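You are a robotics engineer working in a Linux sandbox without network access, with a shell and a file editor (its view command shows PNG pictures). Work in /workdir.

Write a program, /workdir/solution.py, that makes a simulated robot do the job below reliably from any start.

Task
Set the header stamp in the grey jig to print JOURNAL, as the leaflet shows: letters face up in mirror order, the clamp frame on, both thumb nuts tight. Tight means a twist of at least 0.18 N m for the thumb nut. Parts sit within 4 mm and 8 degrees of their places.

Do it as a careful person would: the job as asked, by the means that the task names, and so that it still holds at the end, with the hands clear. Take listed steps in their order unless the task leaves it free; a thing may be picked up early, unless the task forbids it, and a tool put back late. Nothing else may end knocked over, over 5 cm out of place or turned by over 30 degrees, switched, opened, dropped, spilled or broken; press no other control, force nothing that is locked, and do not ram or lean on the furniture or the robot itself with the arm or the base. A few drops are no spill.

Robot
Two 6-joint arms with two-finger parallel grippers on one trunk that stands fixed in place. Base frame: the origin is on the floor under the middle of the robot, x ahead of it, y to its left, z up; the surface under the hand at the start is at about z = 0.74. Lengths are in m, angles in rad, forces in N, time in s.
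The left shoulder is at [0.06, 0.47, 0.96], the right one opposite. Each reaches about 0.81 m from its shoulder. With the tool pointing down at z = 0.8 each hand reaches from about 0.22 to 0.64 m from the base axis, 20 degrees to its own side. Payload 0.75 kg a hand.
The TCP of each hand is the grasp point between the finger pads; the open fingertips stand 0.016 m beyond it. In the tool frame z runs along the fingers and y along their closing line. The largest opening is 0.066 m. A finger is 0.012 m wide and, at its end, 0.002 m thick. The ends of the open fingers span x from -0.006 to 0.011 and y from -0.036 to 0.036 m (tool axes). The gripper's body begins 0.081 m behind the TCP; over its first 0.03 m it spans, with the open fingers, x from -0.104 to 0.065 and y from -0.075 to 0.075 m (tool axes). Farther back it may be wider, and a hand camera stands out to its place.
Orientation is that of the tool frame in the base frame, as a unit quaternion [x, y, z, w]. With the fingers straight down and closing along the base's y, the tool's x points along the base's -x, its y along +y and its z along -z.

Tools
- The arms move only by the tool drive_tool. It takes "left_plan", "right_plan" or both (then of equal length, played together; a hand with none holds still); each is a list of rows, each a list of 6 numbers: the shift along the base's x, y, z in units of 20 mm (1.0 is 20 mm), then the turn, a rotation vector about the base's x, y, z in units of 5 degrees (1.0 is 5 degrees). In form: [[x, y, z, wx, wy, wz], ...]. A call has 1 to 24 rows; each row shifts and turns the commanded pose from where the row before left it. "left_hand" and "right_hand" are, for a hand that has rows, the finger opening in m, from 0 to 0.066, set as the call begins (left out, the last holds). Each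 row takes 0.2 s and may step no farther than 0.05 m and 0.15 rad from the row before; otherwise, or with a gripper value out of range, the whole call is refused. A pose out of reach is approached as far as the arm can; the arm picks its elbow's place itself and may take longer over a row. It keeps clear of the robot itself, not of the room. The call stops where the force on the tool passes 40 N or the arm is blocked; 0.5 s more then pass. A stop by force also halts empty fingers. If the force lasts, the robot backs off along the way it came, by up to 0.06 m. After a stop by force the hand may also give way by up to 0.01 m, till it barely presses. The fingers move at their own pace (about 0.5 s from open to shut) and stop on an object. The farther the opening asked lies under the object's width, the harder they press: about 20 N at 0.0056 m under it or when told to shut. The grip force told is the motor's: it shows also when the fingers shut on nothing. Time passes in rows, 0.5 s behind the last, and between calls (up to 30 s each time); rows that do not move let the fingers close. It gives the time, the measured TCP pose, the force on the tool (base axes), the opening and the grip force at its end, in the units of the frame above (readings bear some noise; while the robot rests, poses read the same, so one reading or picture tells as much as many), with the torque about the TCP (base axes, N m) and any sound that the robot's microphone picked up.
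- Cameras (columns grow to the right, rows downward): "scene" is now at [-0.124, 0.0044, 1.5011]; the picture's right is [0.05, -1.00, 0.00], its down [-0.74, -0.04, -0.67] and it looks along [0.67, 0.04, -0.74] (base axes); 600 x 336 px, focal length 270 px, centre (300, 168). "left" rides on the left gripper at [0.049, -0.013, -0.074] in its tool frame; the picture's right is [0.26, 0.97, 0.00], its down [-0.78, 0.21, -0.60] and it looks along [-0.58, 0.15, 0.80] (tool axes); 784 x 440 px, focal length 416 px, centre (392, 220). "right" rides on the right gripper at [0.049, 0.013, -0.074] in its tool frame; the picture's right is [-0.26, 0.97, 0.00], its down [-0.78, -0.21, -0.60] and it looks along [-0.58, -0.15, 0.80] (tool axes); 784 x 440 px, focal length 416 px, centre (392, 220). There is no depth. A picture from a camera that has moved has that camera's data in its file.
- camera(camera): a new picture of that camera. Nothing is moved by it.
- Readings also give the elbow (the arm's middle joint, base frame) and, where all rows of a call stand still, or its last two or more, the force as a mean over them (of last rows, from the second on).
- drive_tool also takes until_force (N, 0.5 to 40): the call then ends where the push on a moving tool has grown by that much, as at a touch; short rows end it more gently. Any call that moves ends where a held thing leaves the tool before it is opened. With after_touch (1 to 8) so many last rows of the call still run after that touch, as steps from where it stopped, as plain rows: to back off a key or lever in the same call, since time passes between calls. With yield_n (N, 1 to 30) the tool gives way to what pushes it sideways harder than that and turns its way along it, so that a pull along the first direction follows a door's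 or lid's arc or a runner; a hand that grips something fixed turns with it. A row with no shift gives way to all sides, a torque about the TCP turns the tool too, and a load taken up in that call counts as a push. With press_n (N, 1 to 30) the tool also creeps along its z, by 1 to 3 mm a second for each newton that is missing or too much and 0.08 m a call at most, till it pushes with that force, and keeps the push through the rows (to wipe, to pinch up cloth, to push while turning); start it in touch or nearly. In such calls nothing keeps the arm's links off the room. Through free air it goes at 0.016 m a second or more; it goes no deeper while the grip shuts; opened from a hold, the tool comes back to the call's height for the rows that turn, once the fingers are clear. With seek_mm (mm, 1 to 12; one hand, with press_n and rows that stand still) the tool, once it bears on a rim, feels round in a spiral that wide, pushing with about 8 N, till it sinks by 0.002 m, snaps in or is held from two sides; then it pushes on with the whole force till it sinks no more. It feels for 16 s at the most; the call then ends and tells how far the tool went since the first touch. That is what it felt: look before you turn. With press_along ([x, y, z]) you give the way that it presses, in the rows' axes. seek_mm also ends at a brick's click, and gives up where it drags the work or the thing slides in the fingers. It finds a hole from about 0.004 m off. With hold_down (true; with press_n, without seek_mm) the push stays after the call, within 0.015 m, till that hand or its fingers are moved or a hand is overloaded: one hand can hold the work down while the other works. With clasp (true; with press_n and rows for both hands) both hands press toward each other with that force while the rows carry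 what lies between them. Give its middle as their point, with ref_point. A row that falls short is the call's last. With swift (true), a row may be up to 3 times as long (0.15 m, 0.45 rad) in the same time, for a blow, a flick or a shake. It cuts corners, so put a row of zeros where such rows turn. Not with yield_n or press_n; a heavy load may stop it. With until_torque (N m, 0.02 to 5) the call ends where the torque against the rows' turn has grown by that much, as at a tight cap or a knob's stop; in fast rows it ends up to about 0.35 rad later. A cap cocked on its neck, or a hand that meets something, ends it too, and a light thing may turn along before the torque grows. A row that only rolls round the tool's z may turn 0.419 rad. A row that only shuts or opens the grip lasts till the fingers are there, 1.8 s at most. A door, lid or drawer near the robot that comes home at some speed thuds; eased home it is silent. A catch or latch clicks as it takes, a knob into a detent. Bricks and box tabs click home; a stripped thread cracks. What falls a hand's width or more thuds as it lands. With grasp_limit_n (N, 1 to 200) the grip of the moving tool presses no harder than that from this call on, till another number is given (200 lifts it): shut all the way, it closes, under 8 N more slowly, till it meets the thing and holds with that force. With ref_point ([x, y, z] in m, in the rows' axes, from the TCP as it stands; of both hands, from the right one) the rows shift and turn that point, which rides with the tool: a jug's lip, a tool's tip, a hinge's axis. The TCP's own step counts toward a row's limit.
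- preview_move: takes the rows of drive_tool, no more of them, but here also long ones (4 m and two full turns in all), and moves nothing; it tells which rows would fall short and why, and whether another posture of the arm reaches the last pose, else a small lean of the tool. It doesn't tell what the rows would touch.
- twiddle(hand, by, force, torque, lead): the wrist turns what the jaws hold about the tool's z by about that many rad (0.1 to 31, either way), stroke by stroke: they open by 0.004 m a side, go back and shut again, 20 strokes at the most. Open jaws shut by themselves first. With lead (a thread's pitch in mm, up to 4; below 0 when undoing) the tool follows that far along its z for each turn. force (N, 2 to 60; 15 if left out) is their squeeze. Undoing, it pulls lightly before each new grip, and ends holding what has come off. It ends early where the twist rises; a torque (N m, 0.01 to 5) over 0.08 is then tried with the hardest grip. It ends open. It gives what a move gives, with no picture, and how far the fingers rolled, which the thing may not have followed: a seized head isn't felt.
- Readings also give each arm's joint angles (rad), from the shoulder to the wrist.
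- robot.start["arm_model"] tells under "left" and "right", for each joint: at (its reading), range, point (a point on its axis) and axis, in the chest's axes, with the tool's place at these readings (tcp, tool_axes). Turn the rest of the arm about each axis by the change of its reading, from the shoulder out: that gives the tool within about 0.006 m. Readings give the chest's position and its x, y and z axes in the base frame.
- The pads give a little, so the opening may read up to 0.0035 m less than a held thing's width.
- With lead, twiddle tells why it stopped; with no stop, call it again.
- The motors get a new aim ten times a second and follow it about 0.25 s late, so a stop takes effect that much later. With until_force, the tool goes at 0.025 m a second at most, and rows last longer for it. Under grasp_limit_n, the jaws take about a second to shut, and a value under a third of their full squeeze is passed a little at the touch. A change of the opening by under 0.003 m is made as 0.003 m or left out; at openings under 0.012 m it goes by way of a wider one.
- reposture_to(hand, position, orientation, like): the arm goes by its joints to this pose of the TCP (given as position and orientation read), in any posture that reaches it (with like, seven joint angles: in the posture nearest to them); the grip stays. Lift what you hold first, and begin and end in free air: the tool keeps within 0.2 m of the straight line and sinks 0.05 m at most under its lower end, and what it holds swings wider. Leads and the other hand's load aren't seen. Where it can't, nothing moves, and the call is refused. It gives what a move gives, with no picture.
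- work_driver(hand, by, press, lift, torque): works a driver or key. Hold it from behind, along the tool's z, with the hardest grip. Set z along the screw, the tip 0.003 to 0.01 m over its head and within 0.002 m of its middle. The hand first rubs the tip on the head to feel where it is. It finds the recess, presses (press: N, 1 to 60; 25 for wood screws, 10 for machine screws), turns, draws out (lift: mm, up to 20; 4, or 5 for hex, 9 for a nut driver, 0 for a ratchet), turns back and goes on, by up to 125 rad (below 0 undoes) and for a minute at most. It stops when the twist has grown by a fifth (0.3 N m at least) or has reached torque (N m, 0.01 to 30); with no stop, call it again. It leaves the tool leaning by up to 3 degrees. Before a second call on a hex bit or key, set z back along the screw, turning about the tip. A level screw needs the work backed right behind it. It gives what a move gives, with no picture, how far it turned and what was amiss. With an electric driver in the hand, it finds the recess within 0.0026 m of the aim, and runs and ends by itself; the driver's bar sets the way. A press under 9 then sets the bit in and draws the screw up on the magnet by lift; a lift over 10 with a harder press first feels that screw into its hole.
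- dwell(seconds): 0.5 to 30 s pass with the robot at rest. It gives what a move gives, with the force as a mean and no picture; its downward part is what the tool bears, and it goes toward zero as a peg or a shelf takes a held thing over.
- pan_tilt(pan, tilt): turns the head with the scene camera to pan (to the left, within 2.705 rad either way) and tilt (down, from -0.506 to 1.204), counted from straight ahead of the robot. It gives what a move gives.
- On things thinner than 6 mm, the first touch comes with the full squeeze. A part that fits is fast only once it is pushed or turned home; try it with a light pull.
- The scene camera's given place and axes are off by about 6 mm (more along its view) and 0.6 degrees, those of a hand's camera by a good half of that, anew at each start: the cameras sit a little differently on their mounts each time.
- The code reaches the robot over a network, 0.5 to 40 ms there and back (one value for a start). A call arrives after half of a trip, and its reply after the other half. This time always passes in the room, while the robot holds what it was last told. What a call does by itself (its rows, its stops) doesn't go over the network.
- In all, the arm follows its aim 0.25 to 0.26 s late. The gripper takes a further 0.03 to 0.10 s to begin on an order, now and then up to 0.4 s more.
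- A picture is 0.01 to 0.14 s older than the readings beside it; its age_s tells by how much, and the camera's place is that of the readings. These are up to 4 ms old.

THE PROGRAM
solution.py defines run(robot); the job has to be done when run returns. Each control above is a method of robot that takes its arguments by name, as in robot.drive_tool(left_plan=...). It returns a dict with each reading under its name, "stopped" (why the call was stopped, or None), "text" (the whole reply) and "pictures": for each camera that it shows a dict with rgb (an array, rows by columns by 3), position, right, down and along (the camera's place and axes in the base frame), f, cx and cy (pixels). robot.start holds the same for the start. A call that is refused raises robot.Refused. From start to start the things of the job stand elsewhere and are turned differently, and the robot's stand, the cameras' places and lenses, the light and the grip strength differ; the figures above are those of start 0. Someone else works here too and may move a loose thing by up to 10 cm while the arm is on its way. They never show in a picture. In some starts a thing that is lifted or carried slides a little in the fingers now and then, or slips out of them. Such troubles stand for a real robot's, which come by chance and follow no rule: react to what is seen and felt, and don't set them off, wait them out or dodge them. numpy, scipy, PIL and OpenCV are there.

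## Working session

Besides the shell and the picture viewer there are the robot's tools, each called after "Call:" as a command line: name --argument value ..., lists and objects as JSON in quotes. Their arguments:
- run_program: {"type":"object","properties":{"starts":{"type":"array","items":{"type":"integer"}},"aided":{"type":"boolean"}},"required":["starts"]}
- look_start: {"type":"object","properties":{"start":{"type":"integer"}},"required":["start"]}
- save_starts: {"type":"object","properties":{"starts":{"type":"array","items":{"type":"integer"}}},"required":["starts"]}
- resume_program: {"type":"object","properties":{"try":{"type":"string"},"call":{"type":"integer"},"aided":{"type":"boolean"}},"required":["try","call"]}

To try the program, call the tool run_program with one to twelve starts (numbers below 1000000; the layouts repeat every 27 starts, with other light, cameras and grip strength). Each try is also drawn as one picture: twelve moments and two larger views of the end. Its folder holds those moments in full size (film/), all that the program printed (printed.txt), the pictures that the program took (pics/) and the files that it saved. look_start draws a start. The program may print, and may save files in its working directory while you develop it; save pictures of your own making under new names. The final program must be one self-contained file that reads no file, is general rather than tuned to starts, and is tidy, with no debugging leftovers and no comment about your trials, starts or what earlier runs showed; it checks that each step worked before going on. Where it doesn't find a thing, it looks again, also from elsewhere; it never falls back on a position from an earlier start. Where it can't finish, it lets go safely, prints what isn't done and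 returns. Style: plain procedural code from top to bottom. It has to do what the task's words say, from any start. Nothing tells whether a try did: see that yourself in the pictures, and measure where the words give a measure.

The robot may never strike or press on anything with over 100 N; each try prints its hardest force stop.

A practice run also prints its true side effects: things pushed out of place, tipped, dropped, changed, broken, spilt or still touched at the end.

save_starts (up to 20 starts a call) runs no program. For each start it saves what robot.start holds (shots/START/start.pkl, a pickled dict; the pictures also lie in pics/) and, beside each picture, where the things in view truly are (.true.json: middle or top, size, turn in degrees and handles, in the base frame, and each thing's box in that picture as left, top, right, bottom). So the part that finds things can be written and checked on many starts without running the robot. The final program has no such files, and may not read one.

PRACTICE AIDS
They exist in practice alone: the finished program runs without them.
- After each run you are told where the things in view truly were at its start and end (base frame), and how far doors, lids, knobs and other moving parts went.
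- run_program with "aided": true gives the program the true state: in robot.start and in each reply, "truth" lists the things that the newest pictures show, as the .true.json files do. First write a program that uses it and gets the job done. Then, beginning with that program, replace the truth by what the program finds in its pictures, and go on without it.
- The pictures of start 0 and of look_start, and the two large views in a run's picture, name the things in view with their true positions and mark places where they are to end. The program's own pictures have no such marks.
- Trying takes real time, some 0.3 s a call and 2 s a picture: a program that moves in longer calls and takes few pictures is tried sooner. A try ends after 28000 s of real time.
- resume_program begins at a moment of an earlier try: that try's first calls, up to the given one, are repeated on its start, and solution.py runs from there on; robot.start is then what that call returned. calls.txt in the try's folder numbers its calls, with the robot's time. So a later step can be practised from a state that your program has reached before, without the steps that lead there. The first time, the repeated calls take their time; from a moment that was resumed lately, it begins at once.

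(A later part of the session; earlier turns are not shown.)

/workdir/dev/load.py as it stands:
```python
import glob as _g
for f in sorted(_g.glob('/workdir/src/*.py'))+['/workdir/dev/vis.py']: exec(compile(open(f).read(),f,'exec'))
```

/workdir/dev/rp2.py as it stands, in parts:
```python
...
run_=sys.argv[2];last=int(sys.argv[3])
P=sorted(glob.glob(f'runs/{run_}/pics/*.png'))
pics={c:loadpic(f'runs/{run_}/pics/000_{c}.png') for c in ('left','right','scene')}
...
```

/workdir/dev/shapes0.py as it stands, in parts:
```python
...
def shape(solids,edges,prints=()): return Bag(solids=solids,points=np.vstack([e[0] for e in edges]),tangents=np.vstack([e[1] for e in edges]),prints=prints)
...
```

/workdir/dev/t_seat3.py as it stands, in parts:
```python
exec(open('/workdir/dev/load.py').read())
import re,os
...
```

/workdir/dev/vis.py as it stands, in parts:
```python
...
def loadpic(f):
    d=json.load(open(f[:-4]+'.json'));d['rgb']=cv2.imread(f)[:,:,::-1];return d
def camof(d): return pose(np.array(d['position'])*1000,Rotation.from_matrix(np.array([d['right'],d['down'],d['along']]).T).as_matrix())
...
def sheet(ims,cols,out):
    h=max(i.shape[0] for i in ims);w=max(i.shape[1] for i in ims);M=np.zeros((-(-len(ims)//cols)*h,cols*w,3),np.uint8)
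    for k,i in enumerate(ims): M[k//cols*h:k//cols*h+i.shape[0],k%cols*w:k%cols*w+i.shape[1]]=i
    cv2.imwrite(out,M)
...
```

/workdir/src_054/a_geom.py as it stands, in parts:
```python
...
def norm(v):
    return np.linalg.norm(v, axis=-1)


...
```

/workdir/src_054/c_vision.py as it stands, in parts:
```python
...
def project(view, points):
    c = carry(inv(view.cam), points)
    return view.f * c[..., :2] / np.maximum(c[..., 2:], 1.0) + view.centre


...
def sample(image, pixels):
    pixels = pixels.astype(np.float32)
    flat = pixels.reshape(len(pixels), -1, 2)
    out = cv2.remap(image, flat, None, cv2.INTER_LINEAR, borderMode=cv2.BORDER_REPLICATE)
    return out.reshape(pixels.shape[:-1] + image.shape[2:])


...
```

Call:
run_program --starts '[309,310,311,312,313,314,315,316,317,318,319,320]' --aided false

```text
start 309: the program ran to its end; ended at 813 s after 487 calls; force stops 0; side effects: none; picture: runs/054_start309/film.png
truly, at the start (base frame, m): letter block middle [0.437, 0.195, 0.76], turned -74.0 degrees; letter block middle [0.475, -0.219, 0.76], turned -119.0 degrees; letter block middle [0.533, -0.25, 0.76], turned -119.0 degrees; letter block middle [0.451, -0.262, 0.76], turned -119.0 degrees; letter block middle [0.501, 0.213, 0.76], turned -74.0 degrees; letter block middle [0.423, 0.243, 0.76], turned -74.0 degrees; letter block middle [0.487, 0.261, 0.76], turned -74.0 degrees; clamp frame middle [0.591, -0.002, 0.758], turned -106.0 degrees; thumb nut middle [0.687, 0.184, 0.746], turned -10.0 degrees; thumb nut middle [0.246, -0.146, 0.746], turned -17.0 degrees; teal type tray middle [0.462, 0.228, 0.745], turned -74.0 degrees; header stamp block middle [0.465, 0.02, 0.772], turned -90.0 degrees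; frame rest middle [0.591, -0.002, 0.747], turned -106.0 degrees; blue type tray middle [0.492, -0.256, 0.745], turned -119.0 degrees
truly, at the end (base frame, m): letter block middle [0.465, -0.015, 0.786], turned -90.0 degrees; letter block middle [0.465, 0.002, 0.786], turned -90.0 degrees; letter block middle [0.465, 0.019, 0.786], turned -90.0 degrees; letter block middle [0.465, 0.035, 0.786], turned -90.0 degrees; letter block middle [0.465, 0.052, 0.786], turned -90.0 degrees; letter block middle [0.465, 0.069, 0.786], turned -90.0 degrees; clamp frame middle [0.465, 0.019, 0.782], turned -90.0 degrees; thumb nut middle [0.465, 0.112, 0.792], turned 125.0 degrees; fountain pen cap middle [0.428, -0.47, 0.777], turned -90.0 degrees; fountain pen cap middle [0.428, -0.515, 0.777], turned -90.0 degrees; nib section middle [0.485, -0.47, 0.784], turned 90.0 degrees; nib section middle [0.485, -0.515, 0.784], turned 90.0 degrees; fountain pen cap middle [0.428, -0.56, 0.777], turned -90.0 degrees; nib holder middle [0.455, -0.515, 0.767], turned -90.0 degrees; nib section middle [0.485, -0.56, 0.784], turned 90.0 degrees; blue type tray middle [0.492, -0.256, 0.745], turned -119.0 degrees
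JOURNAL is set, the frame is on and both nuts are tight.

start 310: the program ran to its end; ended at 880 s after 527 calls; force stops 0; side effects: none; picture: runs/054_start310/film.png
truly, at the start (base frame, m): letter block middle [0.395, 0.258, 0.76], turned -95.0 degrees; letter block middle [0.392, -0.152, 0.76], turned -105.0 degrees; letter block middle [0.456, -0.169, 0.76], turned -105.0 degrees; letter block middle [0.379, -0.2, 0.76], turned -105.0 degrees; letter block middle [0.461, 0.252, 0.76], turned -95.0 degrees; letter block middle [0.399, 0.307, 0.76], turned -95.0 degrees; letter block middle [0.465, 0.302, 0.76], turned -95.0 degrees; clamp frame middle [0.595, 0.034, 0.758], turned -88.0 degrees; thumb nut middle [0.617, -0.169, 0.746], turned 98.0 degrees; thumb nut middle [0.613, -0.269, 0.746], turned 47.0 degrees; blue type tray middle [0.417, -0.184, 0.745], turned -105.0 degrees; teal type tray middle [0.43, 0.28, 0.745], turned -95.0 degrees; header stamp block middle [0.465, 0.02, 0.772], turned -90.0 degrees; frame rest middle [0.595, 0.034, 0.747], turned -88.0 degrees; fountain pen cap middle [0.428, -0.47, 0.777], turned -90.0 degrees; nib section middle [0.485, -0.47, 0.784], turned 90.0 degrees
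truly, at the end (base frame, m): letter block middle [0.464, -0.015, 0.786], turned -90.0 degrees; letter block middle [0.464, 0.002, 0.786], turned -90.0 degrees; letter block middle [0.464, 0.018, 0.786], turned -90.0 degrees; letter block middle [0.465, 0.035, 0.786], turned -90.0 degrees; letter block middle [0.465, 0.052, 0.786], turned -91.0 degrees; letter block middle [0.465, 0.068, 0.786], turned -91.0 degrees; clamp frame middle [0.465, 0.02, 0.782], turned 90.0 degrees; thumb nut middle [0.465, -0.072, 0.792], turned 77.0 degrees; thumb nut middle [0.465, 0.112, 0.792], turned 21.0 degrees; fountain pen cap middle [0.428, -0.47, 0.777], turned -90.0 degrees; fountain pen cap middle [0.428, -0.515, 0.777], turned -90.0 degrees; nib section middle [0.485, -0.47, 0.784], turned 90.0 degrees; nib section middle [0.485, -0.515, 0.784], turned 90.0 degrees; fountain pen cap middle [0.428, -0.56, 0.777], turned -90.0 degrees; teal type tray middle [0.43, 0.28, 0.745], turned -95.0 degrees; nib holder middle [0.455, -0.515, 0.767], turned -90.0 degrees
JOURNAL is set, the frame is on and both nuts are tight.

start 311: the program ran to its end; ended at 1041 s after 590 calls; force stops 0; side effects: none; picture: runs/054_start311/film.png
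truly, at the start (base frame, m): letter block middle [0.425, 0.204, 0.76], turned -62.0 degrees; letter block middle [0.399, -0.208, 0.76], turned -59.0 degrees; letter block middle [0.456, -0.174, 0.76], turned -59.0 degrees; letter block middle [0.425, -0.251, 0.76], turned -59.0 degrees; letter block middle [0.484, 0.234, 0.76], turned -62.0 degrees; letter block middle [0.402, 0.248, 0.76], turned -62.0 degrees; letter block middle [0.46, 0.279, 0.76], turned -62.0 degrees; clamp frame middle [0.613, -0.006, 0.758], turned -88.0 degrees; thumb nut middle [0.588, 0.264, 0.746], turned -25.0 degrees; thumb nut middle [0.68, 0.147, 0.746], turned -122.0 degrees; header stamp block middle [0.515, 0.02, 0.772], turned -90.0 degrees; blue type tray middle [0.44, -0.213, 0.745], turned -59.0 degrees; frame rest middle [0.613, -0.006, 0.747], turned -88.0 degrees; teal type tray middle [0.443, 0.241, 0.745], turned -62.0 degrees
truly, at the end (base frame, m): letter block middle [0.514, -0.016, 0.786], turned -90.0 degrees; letter block middle [0.514, 0.002, 0.786], turned -90.0 degrees; letter block middle [0.514, 0.018, 0.786], turned -90.0 degrees; letter block middle [0.515, 0.035, 0.786], turned -90.0 degrees; letter block middle [0.514, 0.052, 0.786], turned -90.0 degrees; letter block middle [0.515, 0.068, 0.786], turned -90.0 degrees; clamp frame middle [0.515, 0.02, 0.782], turned -90.0 degrees; thumb nut middle [0.515, -0.072, 0.792], turned -29.0 degrees; thumb nut middle [0.515, 0.112, 0.792], turned -117.0 degrees; fountain pen cap middle [0.478, -0.47, 0.777], turned -90.0 degrees; fountain pen cap middle [0.478, -0.515, 0.777], turned -90.0 degrees; nib section middle [0.535, -0.47, 0.784], turned 90.0 degrees; fountain pen cap middle [0.478, -0.56, 0.777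], turned -90.0 degrees; teal type tray middle [0.443, 0.241, 0.745], turned -62.0 degrees; nib section middle [0.535, -0.515, 0.784], turned 90.0 degrees; nib holder middle [0.505, -0.515, 0.767], turned -90.0 degrees
JOURNAL is set, the frame is on and both nuts are tight.

start 312: the program ran to its end; ended at 822 s after 492 calls; force stops 0; side effects: none; picture: runs/054_start312/film.png
truly, at the start (base frame, m): letter block middle [0.419, 0.241, 0.76], turned -90.0 degrees; letter block middle [0.435, -0.165, 0.76], turned -102.0 degrees; letter block middle [0.5, -0.178, 0.76], turned -102.0 degrees; letter block middle [0.425, -0.214, 0.76], turned -102.0 degrees; letter block middle [0.485, 0.241, 0.76], turned -90.0 degrees; letter block middle [0.419, 0.291, 0.76], turned -90.0 degrees; letter block middle [0.485, 0.291, 0.76], turned -90.0 degrees; clamp frame middle [0.612, 0.027, 0.758], turned -105.0 degrees; thumb nut middle [0.572, 0.247, 0.746], turned -120.0 degrees; thumb nut middle [0.508, -0.343, 0.746], turned -161.0 degrees; header stamp block middle [0.465, 0.02, 0.772], turned -90.0 degrees; blue type tray middle [0.463, -0.196, 0.745], turned -102.0 degrees; teal type tray middle [0.452, 0.266, 0.745], turned -90.0 degrees; frame rest middle [0.612, 0.027, 0.747], turned -105.0 degrees
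truly, at the end (base frame, m): letter block middle [0.464, -0.015, 0.786], turned -90.0 degrees; letter block middle [0.464, 0.003, 0.786], turned -90.0 degrees; letter block middle [0.464, 0.019, 0.786], turned -90.0 degrees; letter block middle [0.464, 0.036, 0.786], turned -90.0 degrees; letter block middle [0.464, 0.053, 0.786], turned -90.0 degrees; letter block middle [0.464, 0.069, 0.786], turned -90.0 degrees; clamp frame middle [0.465, 0.02, 0.782], turned -90.0 degrees; thumb nut middle [0.464, -0.072, 0.792], turned -108.0 degrees; thumb nut middle [0.464, 0.112, 0.792], turned -19.0 degrees; fountain pen cap middle [0.428, -0.47, 0.777], turned -90.0 degrees; fountain pen cap middle [0.428, -0.515, 0.777], turned -90.0 degrees; nib section middle [0.485, -0.47, 0.784], turned 90.0 degrees; nib section middle [0.485, -0.515, 0.784], turned 90.0 degrees; fountain pen cap middle [0.428, -0.56, 0.777], turned -90.0 degrees; nib holder middle [0.455, -0.515, 0.767], turned -90.0 degrees; teal type tray middle [0.452, 0.266, 0.745], turned -90.0 degrees
JOURNAL is set, the frame is on and both nuts are tight.

start 313: the program ran to its end; ended at 1126 s after 665 calls; force stops 0; side effects: none; picture: runs/054_start313/film.png
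truly, at the start (base frame, m): letter block middle [0.352, 0.121, 0.76], turned -61.0 degrees; letter block middle [0.429, -0.305, 0.76], turned -113.0 degrees; letter block middle [0.489, -0.331, 0.76], turned -113.0 degrees; letter block middle [0.409, -0.351, 0.76], turned -113.0 degrees; letter block middle [0.409, 0.154, 0.76], turned -61.0 degrees; letter block middle [0.327, 0.165, 0.76], turned -61.0 degrees; letter block middle [0.385, 0.197, 0.76], turned -61.0 degrees; clamp frame middle [0.543, -0.061, 0.758], turned -91.0 degrees; thumb nut middle [0.559, 0.115, 0.746], turned -129.0 degrees; thumb nut middle [0.609, -0.14, 0.746], turned -110.0 degrees; teal type tray middle [0.368, 0.159, 0.745], turned -61.0 degrees; header stamp block middle [0.465, -0.08, 0.772], turned -90.0 degrees; frame rest middle [0.543, -0.061, 0.747], turned -91.0 degrees; blue type tray middle [0.449, -0.341, 0.745], turned -113.0 degrees
truly, at the end (base frame, m): letter block middle [0.465, -0.131, 0.786], turned -90.0 degrees; letter block middle [0.465, -0.116, 0.786], turned -90.0 degrees; letter block middle [0.465, -0.098, 0.786], turned -90.0 degrees; letter block middle [0.465, -0.082, 0.786], turned -90.0 degrees; letter block middle [0.465, -0.066, 0.786], turned -90.0 degrees; letter block middle [0.465, -0.048, 0.786], turned -90.0 degrees; letter block middle [0.465, -0.032, 0.786], turned -90.0 degrees; clamp frame middle [0.465, -0.08, 0.782], turned -90.0 degrees; thumb nut middle [0.465, -0.172, 0.792], turned -6.0 degrees; thumb nut middle [0.465, 0.012, 0.792], turned -104.0 degrees; blue type tray middle [0.449, -0.341, 0.745], turned -113.0 degrees; fountain pen cap middle [0.428, -0.57, 0.777], turned -90.0 degrees; nib section middle [0.485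, -0.57, 0.784], turned 90.0 degrees; fountain pen cap middle [0.428, -0.615, 0.777], turned -90.0 degrees; nib holder middle [0.455, -0.615, 0.767], turned -90.0 degrees; teal type tray middle [0.368, 0.159, 0.745], turned -61.0 degrees
JOURNAL is set, the frame is on and both nuts are tight.

start 314: the program ran to its end; ended at 886 s after 505 calls; force stops 0; side effects: none; picture: runs/054_start314/film.png
truly, at the start (base frame, m): letter block middle [0.504, 0.186, 0.76], turned -59.0 degrees; letter block middle [0.405, -0.23, 0.76], turned -84.0 degrees; letter block middle [0.471, -0.223, 0.76], turned -84.0 degrees; letter block middle [0.411, -0.28, 0.76], turned -84.0 degrees; letter block middle [0.561, 0.22, 0.76], turned -59.0 degrees; letter block middle [0.478, 0.229, 0.76], turned -59.0 degrees; letter block middle [0.535, 0.263, 0.76], turned -59.0 degrees; clamp frame middle [0.57, -0.031, 0.758], turned -103.0 degrees; thumb nut middle [0.649, 0.132, 0.746], turned 161.0 degrees; thumb nut middle [0.295, -0.307, 0.746], turned 54.0 degrees; header stamp block middle [0.465, -0.03, 0.772], turned -90.0 degrees; blue type tray middle [0.441, -0.251, 0.745], turned -84.0 degrees; frame rest middle [0.57, -0.031, 0.747], turned -103.0 degrees; teal type tray middle [0.52, 0.225, 0.745], turned -59.0 degrees
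truly, at the end (base frame, m): letter block middle [0.465, -0.081, 0.786], turned -90.0 degrees; letter block middle [0.465, -0.066, 0.786], turned -90.0 degrees; letter block middle [0.465, -0.048, 0.786], turned -90.0 degrees; letter block middle [0.465, -0.032, 0.786], turned -90.0 degrees; letter block middle [0.465, -0.015, 0.786], turned -90.0 degrees; letter block middle [0.465, 0.002, 0.786], turned -90.0 degrees; letter block middle [0.465, 0.018, 0.786], turned -90.0 degrees; clamp frame middle [0.465, -0.03, 0.782], turned -90.0 degrees; thumb nut middle [0.465, -0.122, 0.792], turned -74.0 degrees; thumb nut middle [0.465, 0.062, 0.792], turned -77.0 degrees; fountain pen cap middle [0.428, -0.52, 0.777], turned -90.0 degrees; nib section middle [0.485, -0.52, 0.784], turned 90.0 degrees; fountain pen cap middle [0.428, -0.565, 0.777], turned -90.0 degrees; nib section middle [0.485, -0.565, 0.784], turned 90.0 degrees; blue type tray middle [0.441, -0.251, 0.745], turned -84.0 degrees; nib holder middle [0.455, -0.565, 0.767], turned -90.0 degrees
JOURNAL is set, the frame is on and both nuts are tight.

start 315: the program ran to its end; ended at 876 s after 511 calls; force stops 0; side effects: none; picture: runs/054_start315/film.png
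truly, at the start (base frame, m): letter block middle [0.476, 0.243, 0.76], turned -127.0 degrees; letter block middle [0.483, -0.267, 0.76], turned -100.0 degrees; letter block middle [0.548, -0.278, 0.76], turned -100.0 degrees; letter block middle [0.475, -0.316, 0.76], turned -100.0 degrees; letter block middle [0.529, 0.203, 0.76], turned -127.0 degrees; letter block middle [0.507, 0.283, 0.76], turned -127.0 degrees; letter block middle [0.559, 0.243, 0.76], turned -127.0 degrees; clamp frame middle [0.575, -0.008, 0.758], turned -88.0 degrees; thumb nut middle [0.344, 0.093, 0.746], turned 105.0 degrees; thumb nut middle [0.3, -0.065, 0.746], turned -86.0 degrees; teal type tray middle [0.518, 0.243, 0.745], turned -127.0 degrees; header stamp block middle [0.465, -0.03, 0.772], turned -90.0 degrees; frame rest middle [0.575, -0.008, 0.747], turned -88.0 degrees; blue type tray middle [0.511, -0.297, 0.745], turned -100.0 degrees; header stamp leaflet middle [0.744, 0.085, 0.873], turned -95.0 degrees
truly, at the end (base frame, m): letter block middle [0.465, -0.065, 0.786], turned -90.0 degrees; letter block middle [0.465, -0.048, 0.786], turned -90.0 degrees; letter block middle [0.465, -0.032, 0.786], turned -90.0 degrees; letter block middle [0.465, -0.015, 0.786], turned -90.0 degrees; letter block middle [0.465, 0.002, 0.786], turned -90.0 degrees; letter block middle [0.465, 0.019, 0.786], turned -91.0 degrees; clamp frame middle [0.465, -0.03, 0.782], turned -90.0 degrees; thumb nut middle [0.465, -0.122, 0.792], turned 99.0 degrees; thumb nut middle [0.465, 0.062, 0.792], turned -84.0 degrees; fountain pen cap middle [0.428, -0.52, 0.777], turned -90.0 degrees; nib section middle [0.485, -0.52, 0.784], turned 90.0 degrees; fountain pen cap middle [0.428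, -0.565, 0.777], turned -90.0 degrees; nib section middle [0.485, -0.565, 0.784], turned 90.0 degrees; nib holder middle [0.455, -0.565, 0.767], turned -90.0 degrees; fountain pen cap middle [0.428, -0.61, 0.777], turned -90.0 degrees; blue type tray middle [0.511, -0.297, 0.745], turned -100.0 degrees
JOURNAL is set, the frame is on and both nuts are tight.

start 316: the program ran to its end; ended at 718 s after 446 calls; force stops 0; side effects: none; picture: runs/054_start316/film.png
truly, at the start (base frame, m): letter block middle [0.463, 0.263, 0.76], turned -73.0 degrees; letter block middle [0.325, -0.178, 0.76], turned -95.0 degrees; letter block middle [0.391, -0.183, 0.76], turned -95.0 degrees; letter block middle [0.321, -0.228, 0.76], turned -95.0 degrees; letter block middle [0.526, 0.282, 0.76], turned -73.0 degrees; letter block middle [0.448, 0.311, 0.76], turned -73.0 degrees; letter block middle [0.511, 0.33, 0.76], turned -73.0 degrees; clamp frame middle [0.563, 0.034, 0.758], turned -85.0 degrees; thumb nut middle [0.672, 0.271, 0.746], turned -56.0 degrees; thumb nut middle [0.641, 0.054, 0.746], turned -146.0 degrees; header stamp block middle [0.465, 0.02, 0.772], turned -90.0 degrees; blue type tray middle [0.356, -0.206, 0.745], turned -95.0 degrees; frame rest middle [0.563, 0.034, 0.747], turned -85.0 degrees; teal type tray middle [0.487, 0.297, 0.745], turned -73.0 degrees
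truly, at the end (base frame, m): letter block middle [0.465, -0.015, 0.786], turned -90.0 degrees; letter block middle [0.464, 0.002, 0.786], turned -90.0 degrees; letter block middle [0.465, 0.018, 0.786], turned -90.0 degrees; letter block middle [0.464, 0.035, 0.786], turned -90.0 degrees; letter block middle [0.464, 0.052, 0.786], turned -90.0 degrees; letter block middle [0.465, 0.068, 0.786], turned -90.0 degrees; clamp frame middle [0.465, 0.02, 0.782], turned -90.0 degrees; thumb nut middle [0.465, -0.072, 0.792], turned -128.0 degrees; thumb nut middle [0.465, 0.112, 0.792], turned -133.0 degrees; fountain pen cap middle [0.428, -0.47, 0.777], turned -90.0 degrees; fountain pen cap middle [0.428, -0.515, 0.777], turned -90.0 degrees; nib section middle [0.485, -0.47, 0.784], turned 90.0 degrees; nib section middle [0.485, -0.515, 0.784], turned 90.0 degrees; fountain pen cap middle [0.428, -0.56, 0.777], turned -90.0 degrees; nib holder middle [0.455, -0.515, 0.767], turned -90.0 degrees; blue type tray middle [0.356, -0.206, 0.745], turned -95.0 degrees
JOURNAL is set, the frame is on and both nuts are tight.

start 317: the program ran to its end; ended at 889 s after 511 calls; force stops 0; side effects: none; picture: runs/054_start317/film.png
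truly, at the start (base frame, m): letter block middle [0.51, 0.267, 0.76], turned -95.0 degrees; letter block middle [0.5, -0.172, 0.76], turned -90.0 degrees; letter block middle [0.566, -0.172, 0.76], turned -90.0 degrees; letter block middle [0.5, -0.222, 0.76], turned -90.0 degrees; letter block middle [0.576, 0.261, 0.76], turned -95.0 degrees; letter block middle [0.514, 0.317, 0.76], turned -95.0 degrees; letter block middle [0.58, 0.311, 0.76], turned -95.0 degrees; clamp frame middle [0.593, 0.027, 0.758], turned -90.0 degrees; thumb nut middle [0.39, 0.149, 0.746], turned 34.0 degrees; thumb nut middle [0.661, -0.282, 0.746], turned 16.0 degrees; header stamp block middle [0.515, 0.02, 0.772], turned -90.0 degrees; blue type tray middle [0.533, -0.197, 0.745], turned -90.0 degrees; frame rest middle [0.593, 0.027, 0.747], turned -90.0 degrees; teal type tray middle [0.545, 0.289, 0.745], turned -95.0 degrees
truly, at the end (base frame, m): letter block middle [0.514, -0.031, 0.786], turned -90.0 degrees; letter block middle [0.514, -0.016, 0.786], turned -90.0 degrees; letter block middle [0.514, 0.002, 0.786], turned -90.0 degrees; letter block middle [0.514, 0.018, 0.786], turned -90.0 degrees; letter block middle [0.514, 0.035, 0.786], turned -90.0 degrees; letter block middle [0.514, 0.052, 0.786], turned -90.0 degrees; letter block middle [0.514, 0.069, 0.786], turned -89.0 degrees; clamp frame middle [0.514, 0.019, 0.782], turned -90.0 degrees; thumb nut middle [0.515, -0.072, 0.792], turned 177.0 degrees; thumb nut middle [0.515, 0.112, 0.792], turned -113.0 degrees; fountain pen cap middle [0.478, -0.47, 0.777], turned -90.0 degrees; fountain pen cap middle [0.478, -0.515, 0.777], turned -90.0 degrees; nib section middle [0.535, -0.47, 0.784], turned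 90.0 degrees; fountain pen cap middle [0.478, -0.56, 0.777], turned -90.0 degrees; nib section middle [0.535, -0.515, 0.784], turned 90.0 degrees; nib holder middle [0.505, -0.515, 0.767], turned -90.0 degrees
JOURNAL is set, the frame is on and both nuts are tight.

start 318: the program ran to its end; ended at 871 s after 504 calls; force stops 0; side effects: none; picture: runs/054_start318/film.png
truly, at the start (base frame, m): letter block middle [0.329, 0.108, 0.76], turned -86.0 degrees; letter block middle [0.464, -0.329, 0.76], turned -73.0 degrees; letter block middle [0.527, -0.31, 0.76], turned -73.0 degrees; letter block middle [0.478, -0.377, 0.76], turned -73.0 degrees; letter block middle [0.395, 0.112, 0.76], turned -86.0 degrees; letter block middle [0.326, 0.158, 0.76], turned -86.0 degrees; letter block middle [0.391, 0.162, 0.76], turned -86.0 degrees; clamp frame middle [0.558, -0.064, 0.758], turned -81.0 degrees; thumb nut middle [0.555, 0.301, 0.746], turned 11.0 degrees; thumb nut middle [0.652, -0.278, 0.746], turned -59.0 degrees; header stamp block middle [0.465, -0.08, 0.772], turned -90.0 degrees; teal type tray middle [0.36, 0.135, 0.745], turned -86.0 degrees; frame rest middle [0.558, -0.064, 0.747], turned -81.0 degrees; blue type tray middle [0.502, -0.343, 0.745], turned -73.0 degrees
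truly, at the end (base frame, m): letter block middle [0.465, -0.13, 0.786], turned -90.0 degrees; letter block middle [0.465, -0.115, 0.786], turned -90.0 degrees; letter block middle [0.464, -0.098, 0.786], turned -90.0 degrees; letter block middle [0.464, -0.082, 0.786], turned -90.0 degrees; letter block middle [0.464, -0.065, 0.786], turned -90.0 degrees; letter block middle [0.464, -0.048, 0.786], turned -90.0 degrees; letter block middle [0.464, -0.031, 0.786], turned -90.0 degrees; clamp frame middle [0.465, -0.079, 0.782], turned -90.0 degrees; thumb nut middle [0.464, 0.012, 0.792], turned -85.0 degrees; thumb nut middle [0.465, -0.172, 0.792], turned 72.0 degrees; fountain pen cap middle [0.428, -0.57, 0.777], turned -90.0 degrees; blue type tray middle [0.502, -0.343, 0.745], turned -73.0 degrees; nib section middle [0.485, -0.57, 0.784], turned 90.0 degrees; fountain pen cap middle [0.428, -0.615, 0.777], turned -90.0 degrees; nib holder middle [0.455, -0.615, 0.767], turned -90.0 degrees; fountain pen cap middle [0.428, -0.66, 0.777], turned -90.0 degrees
JOURNAL is set, the frame is on and both nuts are tight.

start 319: the program ran to its end; ended at 934 s after 537 calls; force stops 0; side effects: none; picture: runs/054_start319/film.png
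truly, at the start (base frame, m): letter block middle [0.368, 0.156, 0.76], turned -83.0 degrees; letter block middle [0.498, -0.326, 0.76], turned -74.0 degrees; letter block middle [0.561, -0.308, 0.76], turned -74.0 degrees; letter block middle [0.511, -0.374, 0.76], turned -74.0 degrees; letter block middle [0.433, 0.165, 0.76], turned -83.0 degrees; letter block middle [0.361, 0.206, 0.76], turned -83.0 degrees; letter block middle [0.427, 0.214, 0.76], turned -83.0 degrees; clamp frame middle [0.586, -0.11, 0.758], turned -117.0 degrees; thumb nut middle [0.549, 0.124, 0.746], turned 10.0 degrees; thumb nut middle [0.359, -0.227, 0.746], turned -11.0 degrees; teal type tray middle [0.397, 0.185, 0.745], turned -83.0 degrees; header stamp block middle [0.465, -0.08, 0.772], turned -90.0 degrees; frame rest middle [0.586, -0.11, 0.747], turned -117.0 degrees
truly, at the end (base frame, m): letter block middle [0.465, -0.116, 0.786], turned -90.0 degrees; letter block middle [0.465, -0.098, 0.786], turned -90.0 degrees; letter block middle [0.465, -0.066, 0.786], turned -90.0 degrees; letter block middle [0.465, -0.048, 0.786], turned -90.0 degrees; letter block middle [0.465, -0.032, 0.786], turned -90.0 degrees; clamp frame middle [0.465, -0.081, 0.782], turned -90.0 degrees; thumb nut middle [0.465, -0.172, 0.792], turned 122.0 degrees; thumb nut middle [0.465, 0.012, 0.792], turned 81.0 degrees; fountain pen cap middle [0.428, -0.57, 0.777], turned -90.0 degrees; nib section middle [0.485, -0.57, 0.784], turned 90.0 degrees; fountain pen cap middle [0.428, -0.615, 0.777], turned -90.0 degrees; teal type tray middle [0.397, 0.185, 0.745], turned -83.0 degrees; blue type tray middle [0.536, -0.341, 0.745], turned -74.0 degrees; nib holder middle [0.455, -0.615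, 0.767], turned -90.0 degrees; fountain pen cap middle [0.428, -0.66, 0.777], turned -90.0 degrees; nib section middle [0.485, -0.66, 0.784], turned 90.0 degrees
JOURNAL is set, the frame is on and both nuts are tight.

start 320: the program ran to its end; ended at 811 s after 488 calls; force stops 0; side effects: none; picture: runs/054_start320/film.png
truly, at the start (base frame, m): letter block middle [0.477, 0.175, 0.76], turned -71.0 degrees; letter block middle [0.486, -0.23, 0.76], turned -97.0 degrees; letter block middle [0.552, -0.238, 0.76], turned -97.0 degrees; letter block middle [0.48, -0.28, 0.76], turned -97.0 degrees; letter block middle [0.539, 0.196, 0.76], turned -71.0 degrees; letter block middle [0.46, 0.222, 0.76], turned -71.0 degrees; letter block middle [0.522, 0.244, 0.76], turned -71.0 degrees; clamp frame middle [0.565, -0.042, 0.758], turned -101.0 degrees; thumb nut middle [0.433, 0.35, 0.746], turned -101.0 degrees; thumb nut middle [0.382, -0.273, 0.746], turned 88.0 degrees; header stamp block middle [0.465, -0.03, 0.772], turned -90.0 degrees; frame rest middle [0.565, -0.042, 0.747], turned -101.0 degrees; blue type tray middle [0.516, -0.259, 0.745], turned -97.0 degrees; teal type tray middle [0.499, 0.209, 0.745], turned -71.0 degrees; header stamp leaflet middle [0.772, -0.094, 0.873], turned -97.0 degrees
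truly, at the end (base frame, m): letter block middle [0.464, -0.031, 0.786], turned -90.0 degrees; letter block middle [0.464, -0.015, 0.786], turned -90.0 degrees; letter block middle [0.465, 0.003, 0.786], turned -90.0 degrees; letter block middle [0.465, 0.018, 0.786], turned -90.0 degrees; clamp frame middle [0.465, -0.03, 0.782], turned -90.0 degrees; thumb nut middle [0.465, -0.122, 0.792], turned 30.0 degrees; thumb nut middle [0.465, 0.062, 0.792], turned -153.0 degrees; fountain pen cap middle [0.428, -0.52, 0.777], turned -90.0 degrees; nib section middle [0.485, -0.52, 0.784], turned 90.0 degrees; fountain pen cap middle [0.428, -0.565, 0.777], turned -90.0 degrees; nib section middle [0.485, -0.565, 0.784], turned 90.0 degrees; nib holder middle [0.455, -0.565, 0.767], turned -90.0 degrees; fountain pen cap middle [0.428, -0.61, 0.777], turned -90.0 degrees; blue type tray middle [0.516, -0.259, 0.745], turned -97.0 degrees; teal type tray middle [0.499, 0.209, 0.745], turned -71.0 degrees
JOURNAL is set, the frame is on and both nuts are tight.
```

```bash
cd /workdir && ls runs/054_start309 runs/054_start309/film && ls runs/054_start309/pics | tail -14 && cat runs/054_start309/pics/$(ls runs/054_start309/pics | grep json | tail -1) && tail -5 runs/054_start309/calls.txt
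```

```text
runs/054_start309:
calls.txt
film
film.png
pics
printed.txt
solution.py

runs/054_start309/film:
00_0s.png
01_40s.png
02_68s.png
03_106s.png
04_142s.png
05_201s.png
06_251s.png
07_357s.png
08_448s.png
09_616s.png
10_722s.png
11_813s.png
389_right.json
389_right.png
397_right.json
397_right.png
403_right.json
403_right.png
406_left.json
406_left.png
411_left.json
411_left.png
418_left.json
418_left.png
533_left.json
533_left.png
{"position": [0.5121, 0.106, 0.9106], "right": [0.0173, -0.9992, -0.0338], "down": [-0.8342, -0.033, 0.5505], "along": [-0.5512, 0.0186, -0.8341], "f": 415.6, "cx": 392.0, "cy": 220.0, "age_s": 0.048}483 805.1 s drive_tool
484 806.1 s drive_tool
485 806.1 s camera
486 811.7 s drive_tool
487 813.5 s drive_tool
```

```bash
cd /workdir && cat > dev/verify.py <<'E'
exec(open('/workdir/dev/load.py').read())
import os,re
stamps={309:(465,20),310:(465,20),311:(515,20),312:(465,20),313:(465,-80),314:(465,-30),315:(465,-30),316:(465,20),317:(515,20),318:(465,-80),319:(465,-80),320:(465,-30)}
rows=[];nuts=[]
for s,(x,y) in stamps.items():
    run=f'/workdir/runs/054_start{s}'
    calls=[l.split() for l in open(run+'/calls.txt')]
    P=sorted((f for f in glob.glob(run+'/pics/*.png') if 'scene' not in f),key=lambda f:int(os.path.basename(f).split('_')[0]))
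    nums=[int(os.path.basename(f).split('_')[0]) for f in P]
    gaps=np.diff(nums); big=sorted(np.argsort(-gaps)[:2]+1)
    ims=[]
    for k in big:
        im=cv2.imread(P[k])[90:350,220:620].copy(); cv2.putText(im,f'{s} {os.path.basename(P[k])}',(3,16),0,.55,(0,255,255),2); ims.append(im)
    nuts+=ims
    # last picture with the whole row well in view
    for f in P[::-1]:
        d=loadpic(f); v=Bag(cam=camof(d),f=d['f'],centre=np.array([d['cx'],d['cy']]))
        u=project(v,np.array([[x,y-60,803],[x,y+60,803.]]))
        dist=norm(v.cam[:3,3]-(x,y,803))
        if (u[:,0]>235).all() and (u[:,0]<560).all() and (u[:,1]>20).all() and (u[:,1]<420).all() and dist<200 and abs(v.cam[1,3]-y)<70 and abs(u[0,0]-u[1,0])>150:
            g=np.stack(np.meshgrid(np.arange(28,-28,-.2),np.arange(85,-85,-.2),indexing='ij'),-1)
            pts=np.concatenate([g+(x,y),np.full(g.shape[:2]+(1,),803.)],-1)
            im=sample(np.ascontiguousarray(d['rgb'][:,:,::-1]),project(v,pts)); im=cv2.resize(im,None,fx=.6,fy=.6,interpolation=cv2.INTER_AREA)
            cv2.putText(im,f'{s} {os.path.basename(f)}',(3,16),0,.55,(0,255,255),2); rows.append(im); break
    else: print('no row view',s)
sheet(nuts,4,'/workdir/v/nuts.png'); sheet(rows,3,'/workdir/v/rows.png')
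E
python3 dev/verify.py
```

```text
no row view 316
```

View /workdir/v/rows.png

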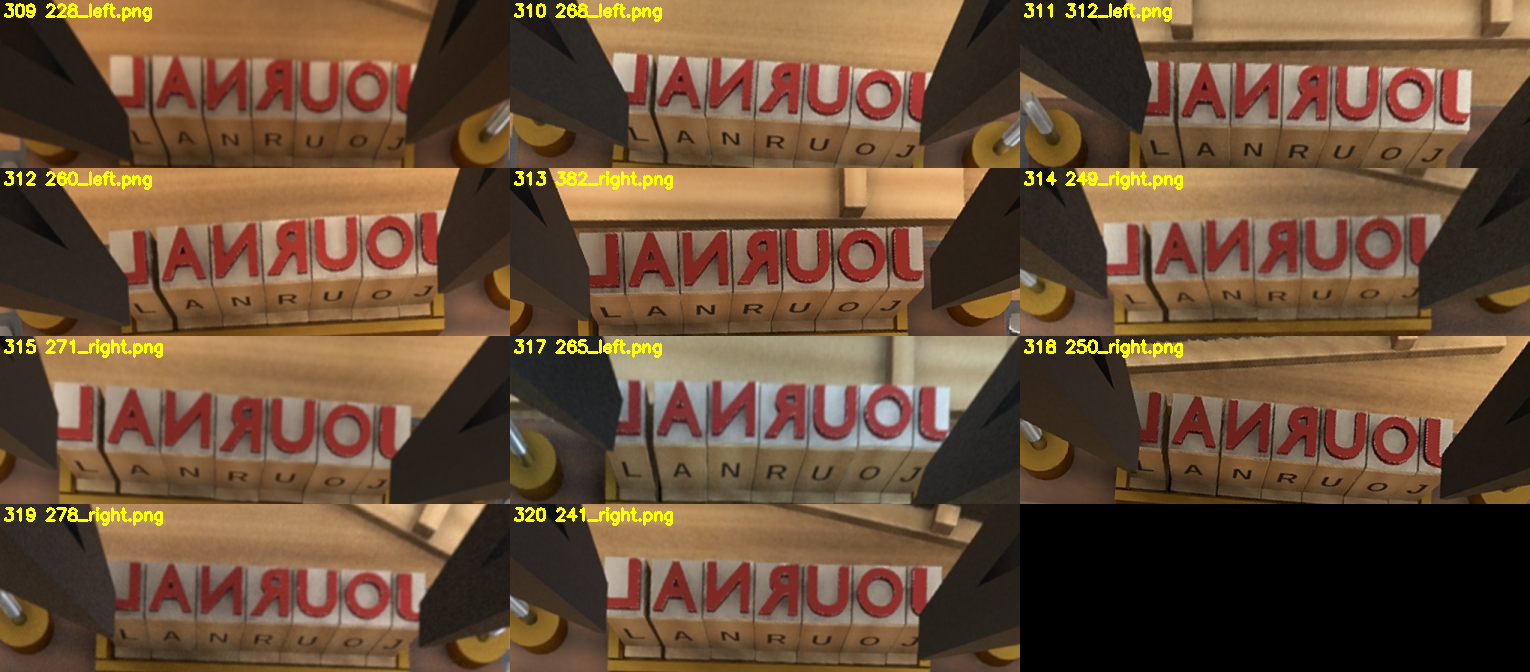

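View /workdir/v/nuts.png

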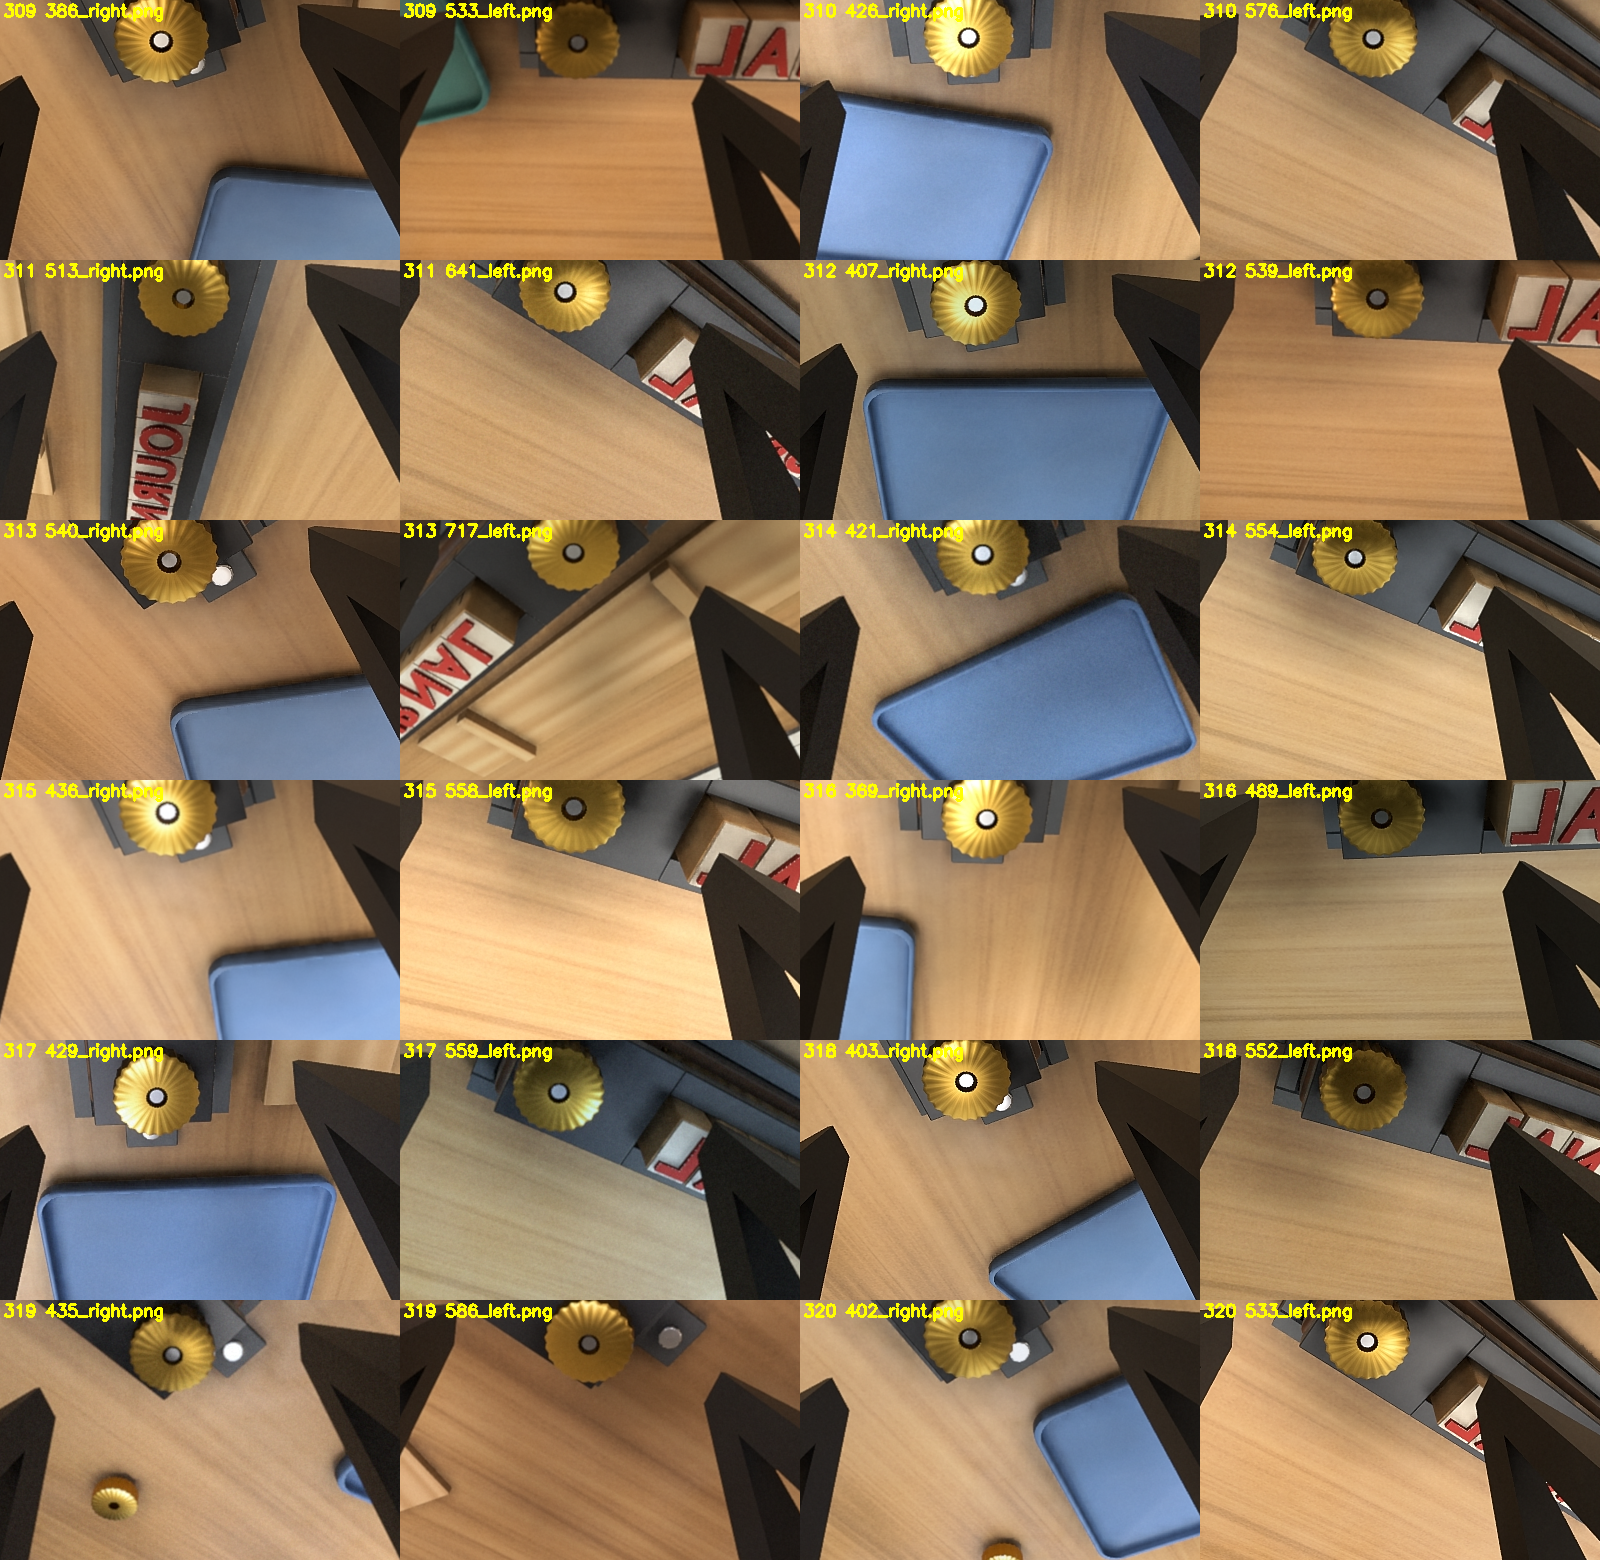

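```bash
cd /workdir && for s in $(seq 309 320); do echo "$s: surveys $(grep pan_tilt runs/054_start$s/calls.txt | awk '{printf "%s(%ss) ", $1, $2}') | scene pics $(ls runs/054_start$s/pics | grep 'scene.png' | tr '\n' ' ') | reposture $(grep -c reposture runs/054_start$s/calls.txt) | $(wc -l < runs/054_start$s/printed.txt) printed"; done; ls runs/054_start316/pics | grep png | tr '\n' ' '; cat dev/m.py
```

```text
309: surveys 3(7.6s) 35(78.8s) 40(95.4s)  | scene pics 000_scene.png 005_scene.png 046_scene.png 053_scene.png  | reposture 0 | 1 printed
310: surveys 3(7.2s) 35(76.7s) 40(93.1s)  | scene pics 000_scene.png 005_scene.png 046_scene.png 053_scene.png  | reposture 0 | 1 printed
311: surveys 3(7.3s) 35(77.9s) 40(95.0s)  | scene pics 000_scene.png 005_scene.png 046_scene.png 053_scene.png  | reposture 0 | 1 printed
312: surveys 3(7.5s) 35(77.2s) 40(93.7s)  | scene pics 000_scene.png 005_scene.png 046_scene.png 053_scene.png  | reposture 0 | 1 printed
313: surveys 3(7.8s) 35(76.5s) 40(92.7s) 202(374.2s)  | scene pics 000_scene.png 005_scene.png 045_scene.png 052_scene.png 236_scene.png  | reposture 0 | 1 printed
314: surveys 3(7.9s) 35(78.2s) 40(94.3s)  | scene pics 000_scene.png 005_scene.png 047_scene.png 054_scene.png  | reposture 0 | 1 printed
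315: surveys 3(7.3s) 35(77.0s) 40(94.1s)  | scene pics 000_scene.png 005_scene.png 046_scene.png 053_scene.png  | reposture 0 | 1 printed
316: surveys 3(7.5s) 35(76.8s) 40(93.1s)  | scene pics 000_scene.png 005_scene.png 046_scene.png 053_scene.png  | reposture 0 | 1 printed
317: surveys 3(7.4s) 35(77.8s) 40(94.2s)  | scene pics 000_scene.png 005_scene.png 046_scene.png 053_scene.png  | reposture 0 | 1 printed
318: surveys 3(7.7s) 35(76.8s) 40(93.3s) 134(258.6s)  | scene pics 000_scene.png 005_scene.png 046_scene.png 053_scene.png 163_scene.png  | reposture 0 | 1 printed
319: surveys 3(7.6s) 35(79.7s) 40(95.5s) 392(712.6s)  | scene pics 000_scene.png 005_scene.png 047_scene.png 053_scene.png 438_scene.png  | reposture 0 | 1 printed
320: surveys 3(7.3s) 35(76.3s) 40(92.1s)  | scene pics 000_scene.png 005_scene.png 046_scene.png 052_scene.png  | reposture 0 | 1 printed
000_left.png 000_right.png 000_scene.png 005_scene.png 007_left.png 010_left.png 012_left.png 016_left.png 020_left.png 023_left.png 027_right.png 029_right.png 032_right.png 036_right.png 040_right.png 043_right.png 046_scene.png 049_left.png 053_scene.png 055_left.png 058_left.png 060_left.png 064_right.png 067_right.png 071_left.png 077_left.png 090_left.png 094_right.png 100_right.png 114_right.png 117_right.png 122_right.png 133_right.png 136_right.png 141_right.png 148_right.png 152_left.png 157_left.png 168_left.png 170_left.png 176_left.png 186_left.png 189_left.png 194_left.png 205_left.png 207_left.png 212_left.png 220_left.png 222_left.png 225_left.png 231_left.png 233_left.png 243_left.png 245_left.png 251_left.png 258_left.png 369_right.png 373_left.png 380_left.png 386_left.png 489_left.png import cv2,numpy as np,sys
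ims=[cv2.imread(f) for f in sys.argv[1:]]
while len(ims)%2: ims.append(0*ims[0])
cv2.imwrite('v/a.png',np.vstack([np.hstack(ims[k:k+2]) for k in range(0,len(ims),2)]))
```

```bash
cd /workdir && python3 - <<'E'
exec(open('/workdir/dev/load.py').read())
import os
ims=[]
for s,n in ((313,236),(318,163),(319,438)):
    P=sorted(glob.glob(f'runs/054_start{s}/pics/*.png'),key=lambda f:int(os.path.basename(f).split('_')[0]))
    k=[int(os.path.basename(f).split('_')[0]) for f in P].index(n)
    for f in P[k-3:k]+P[k+1:k+4]:
        im=cv2.resize(cv2.imread(f),(522,293),interpolation=cv2.INTER_AREA); cv2.putText(im,f'{s} {os.path.basename(f)}',(3,16),0,.55,(0,255,255),2); ims.append(im)
sheet(ims,3,'v/b.png')
E
python3 dev/m.py runs/054_start316/pics/{222_left,243_left}.png
```

```text
(no output)
```

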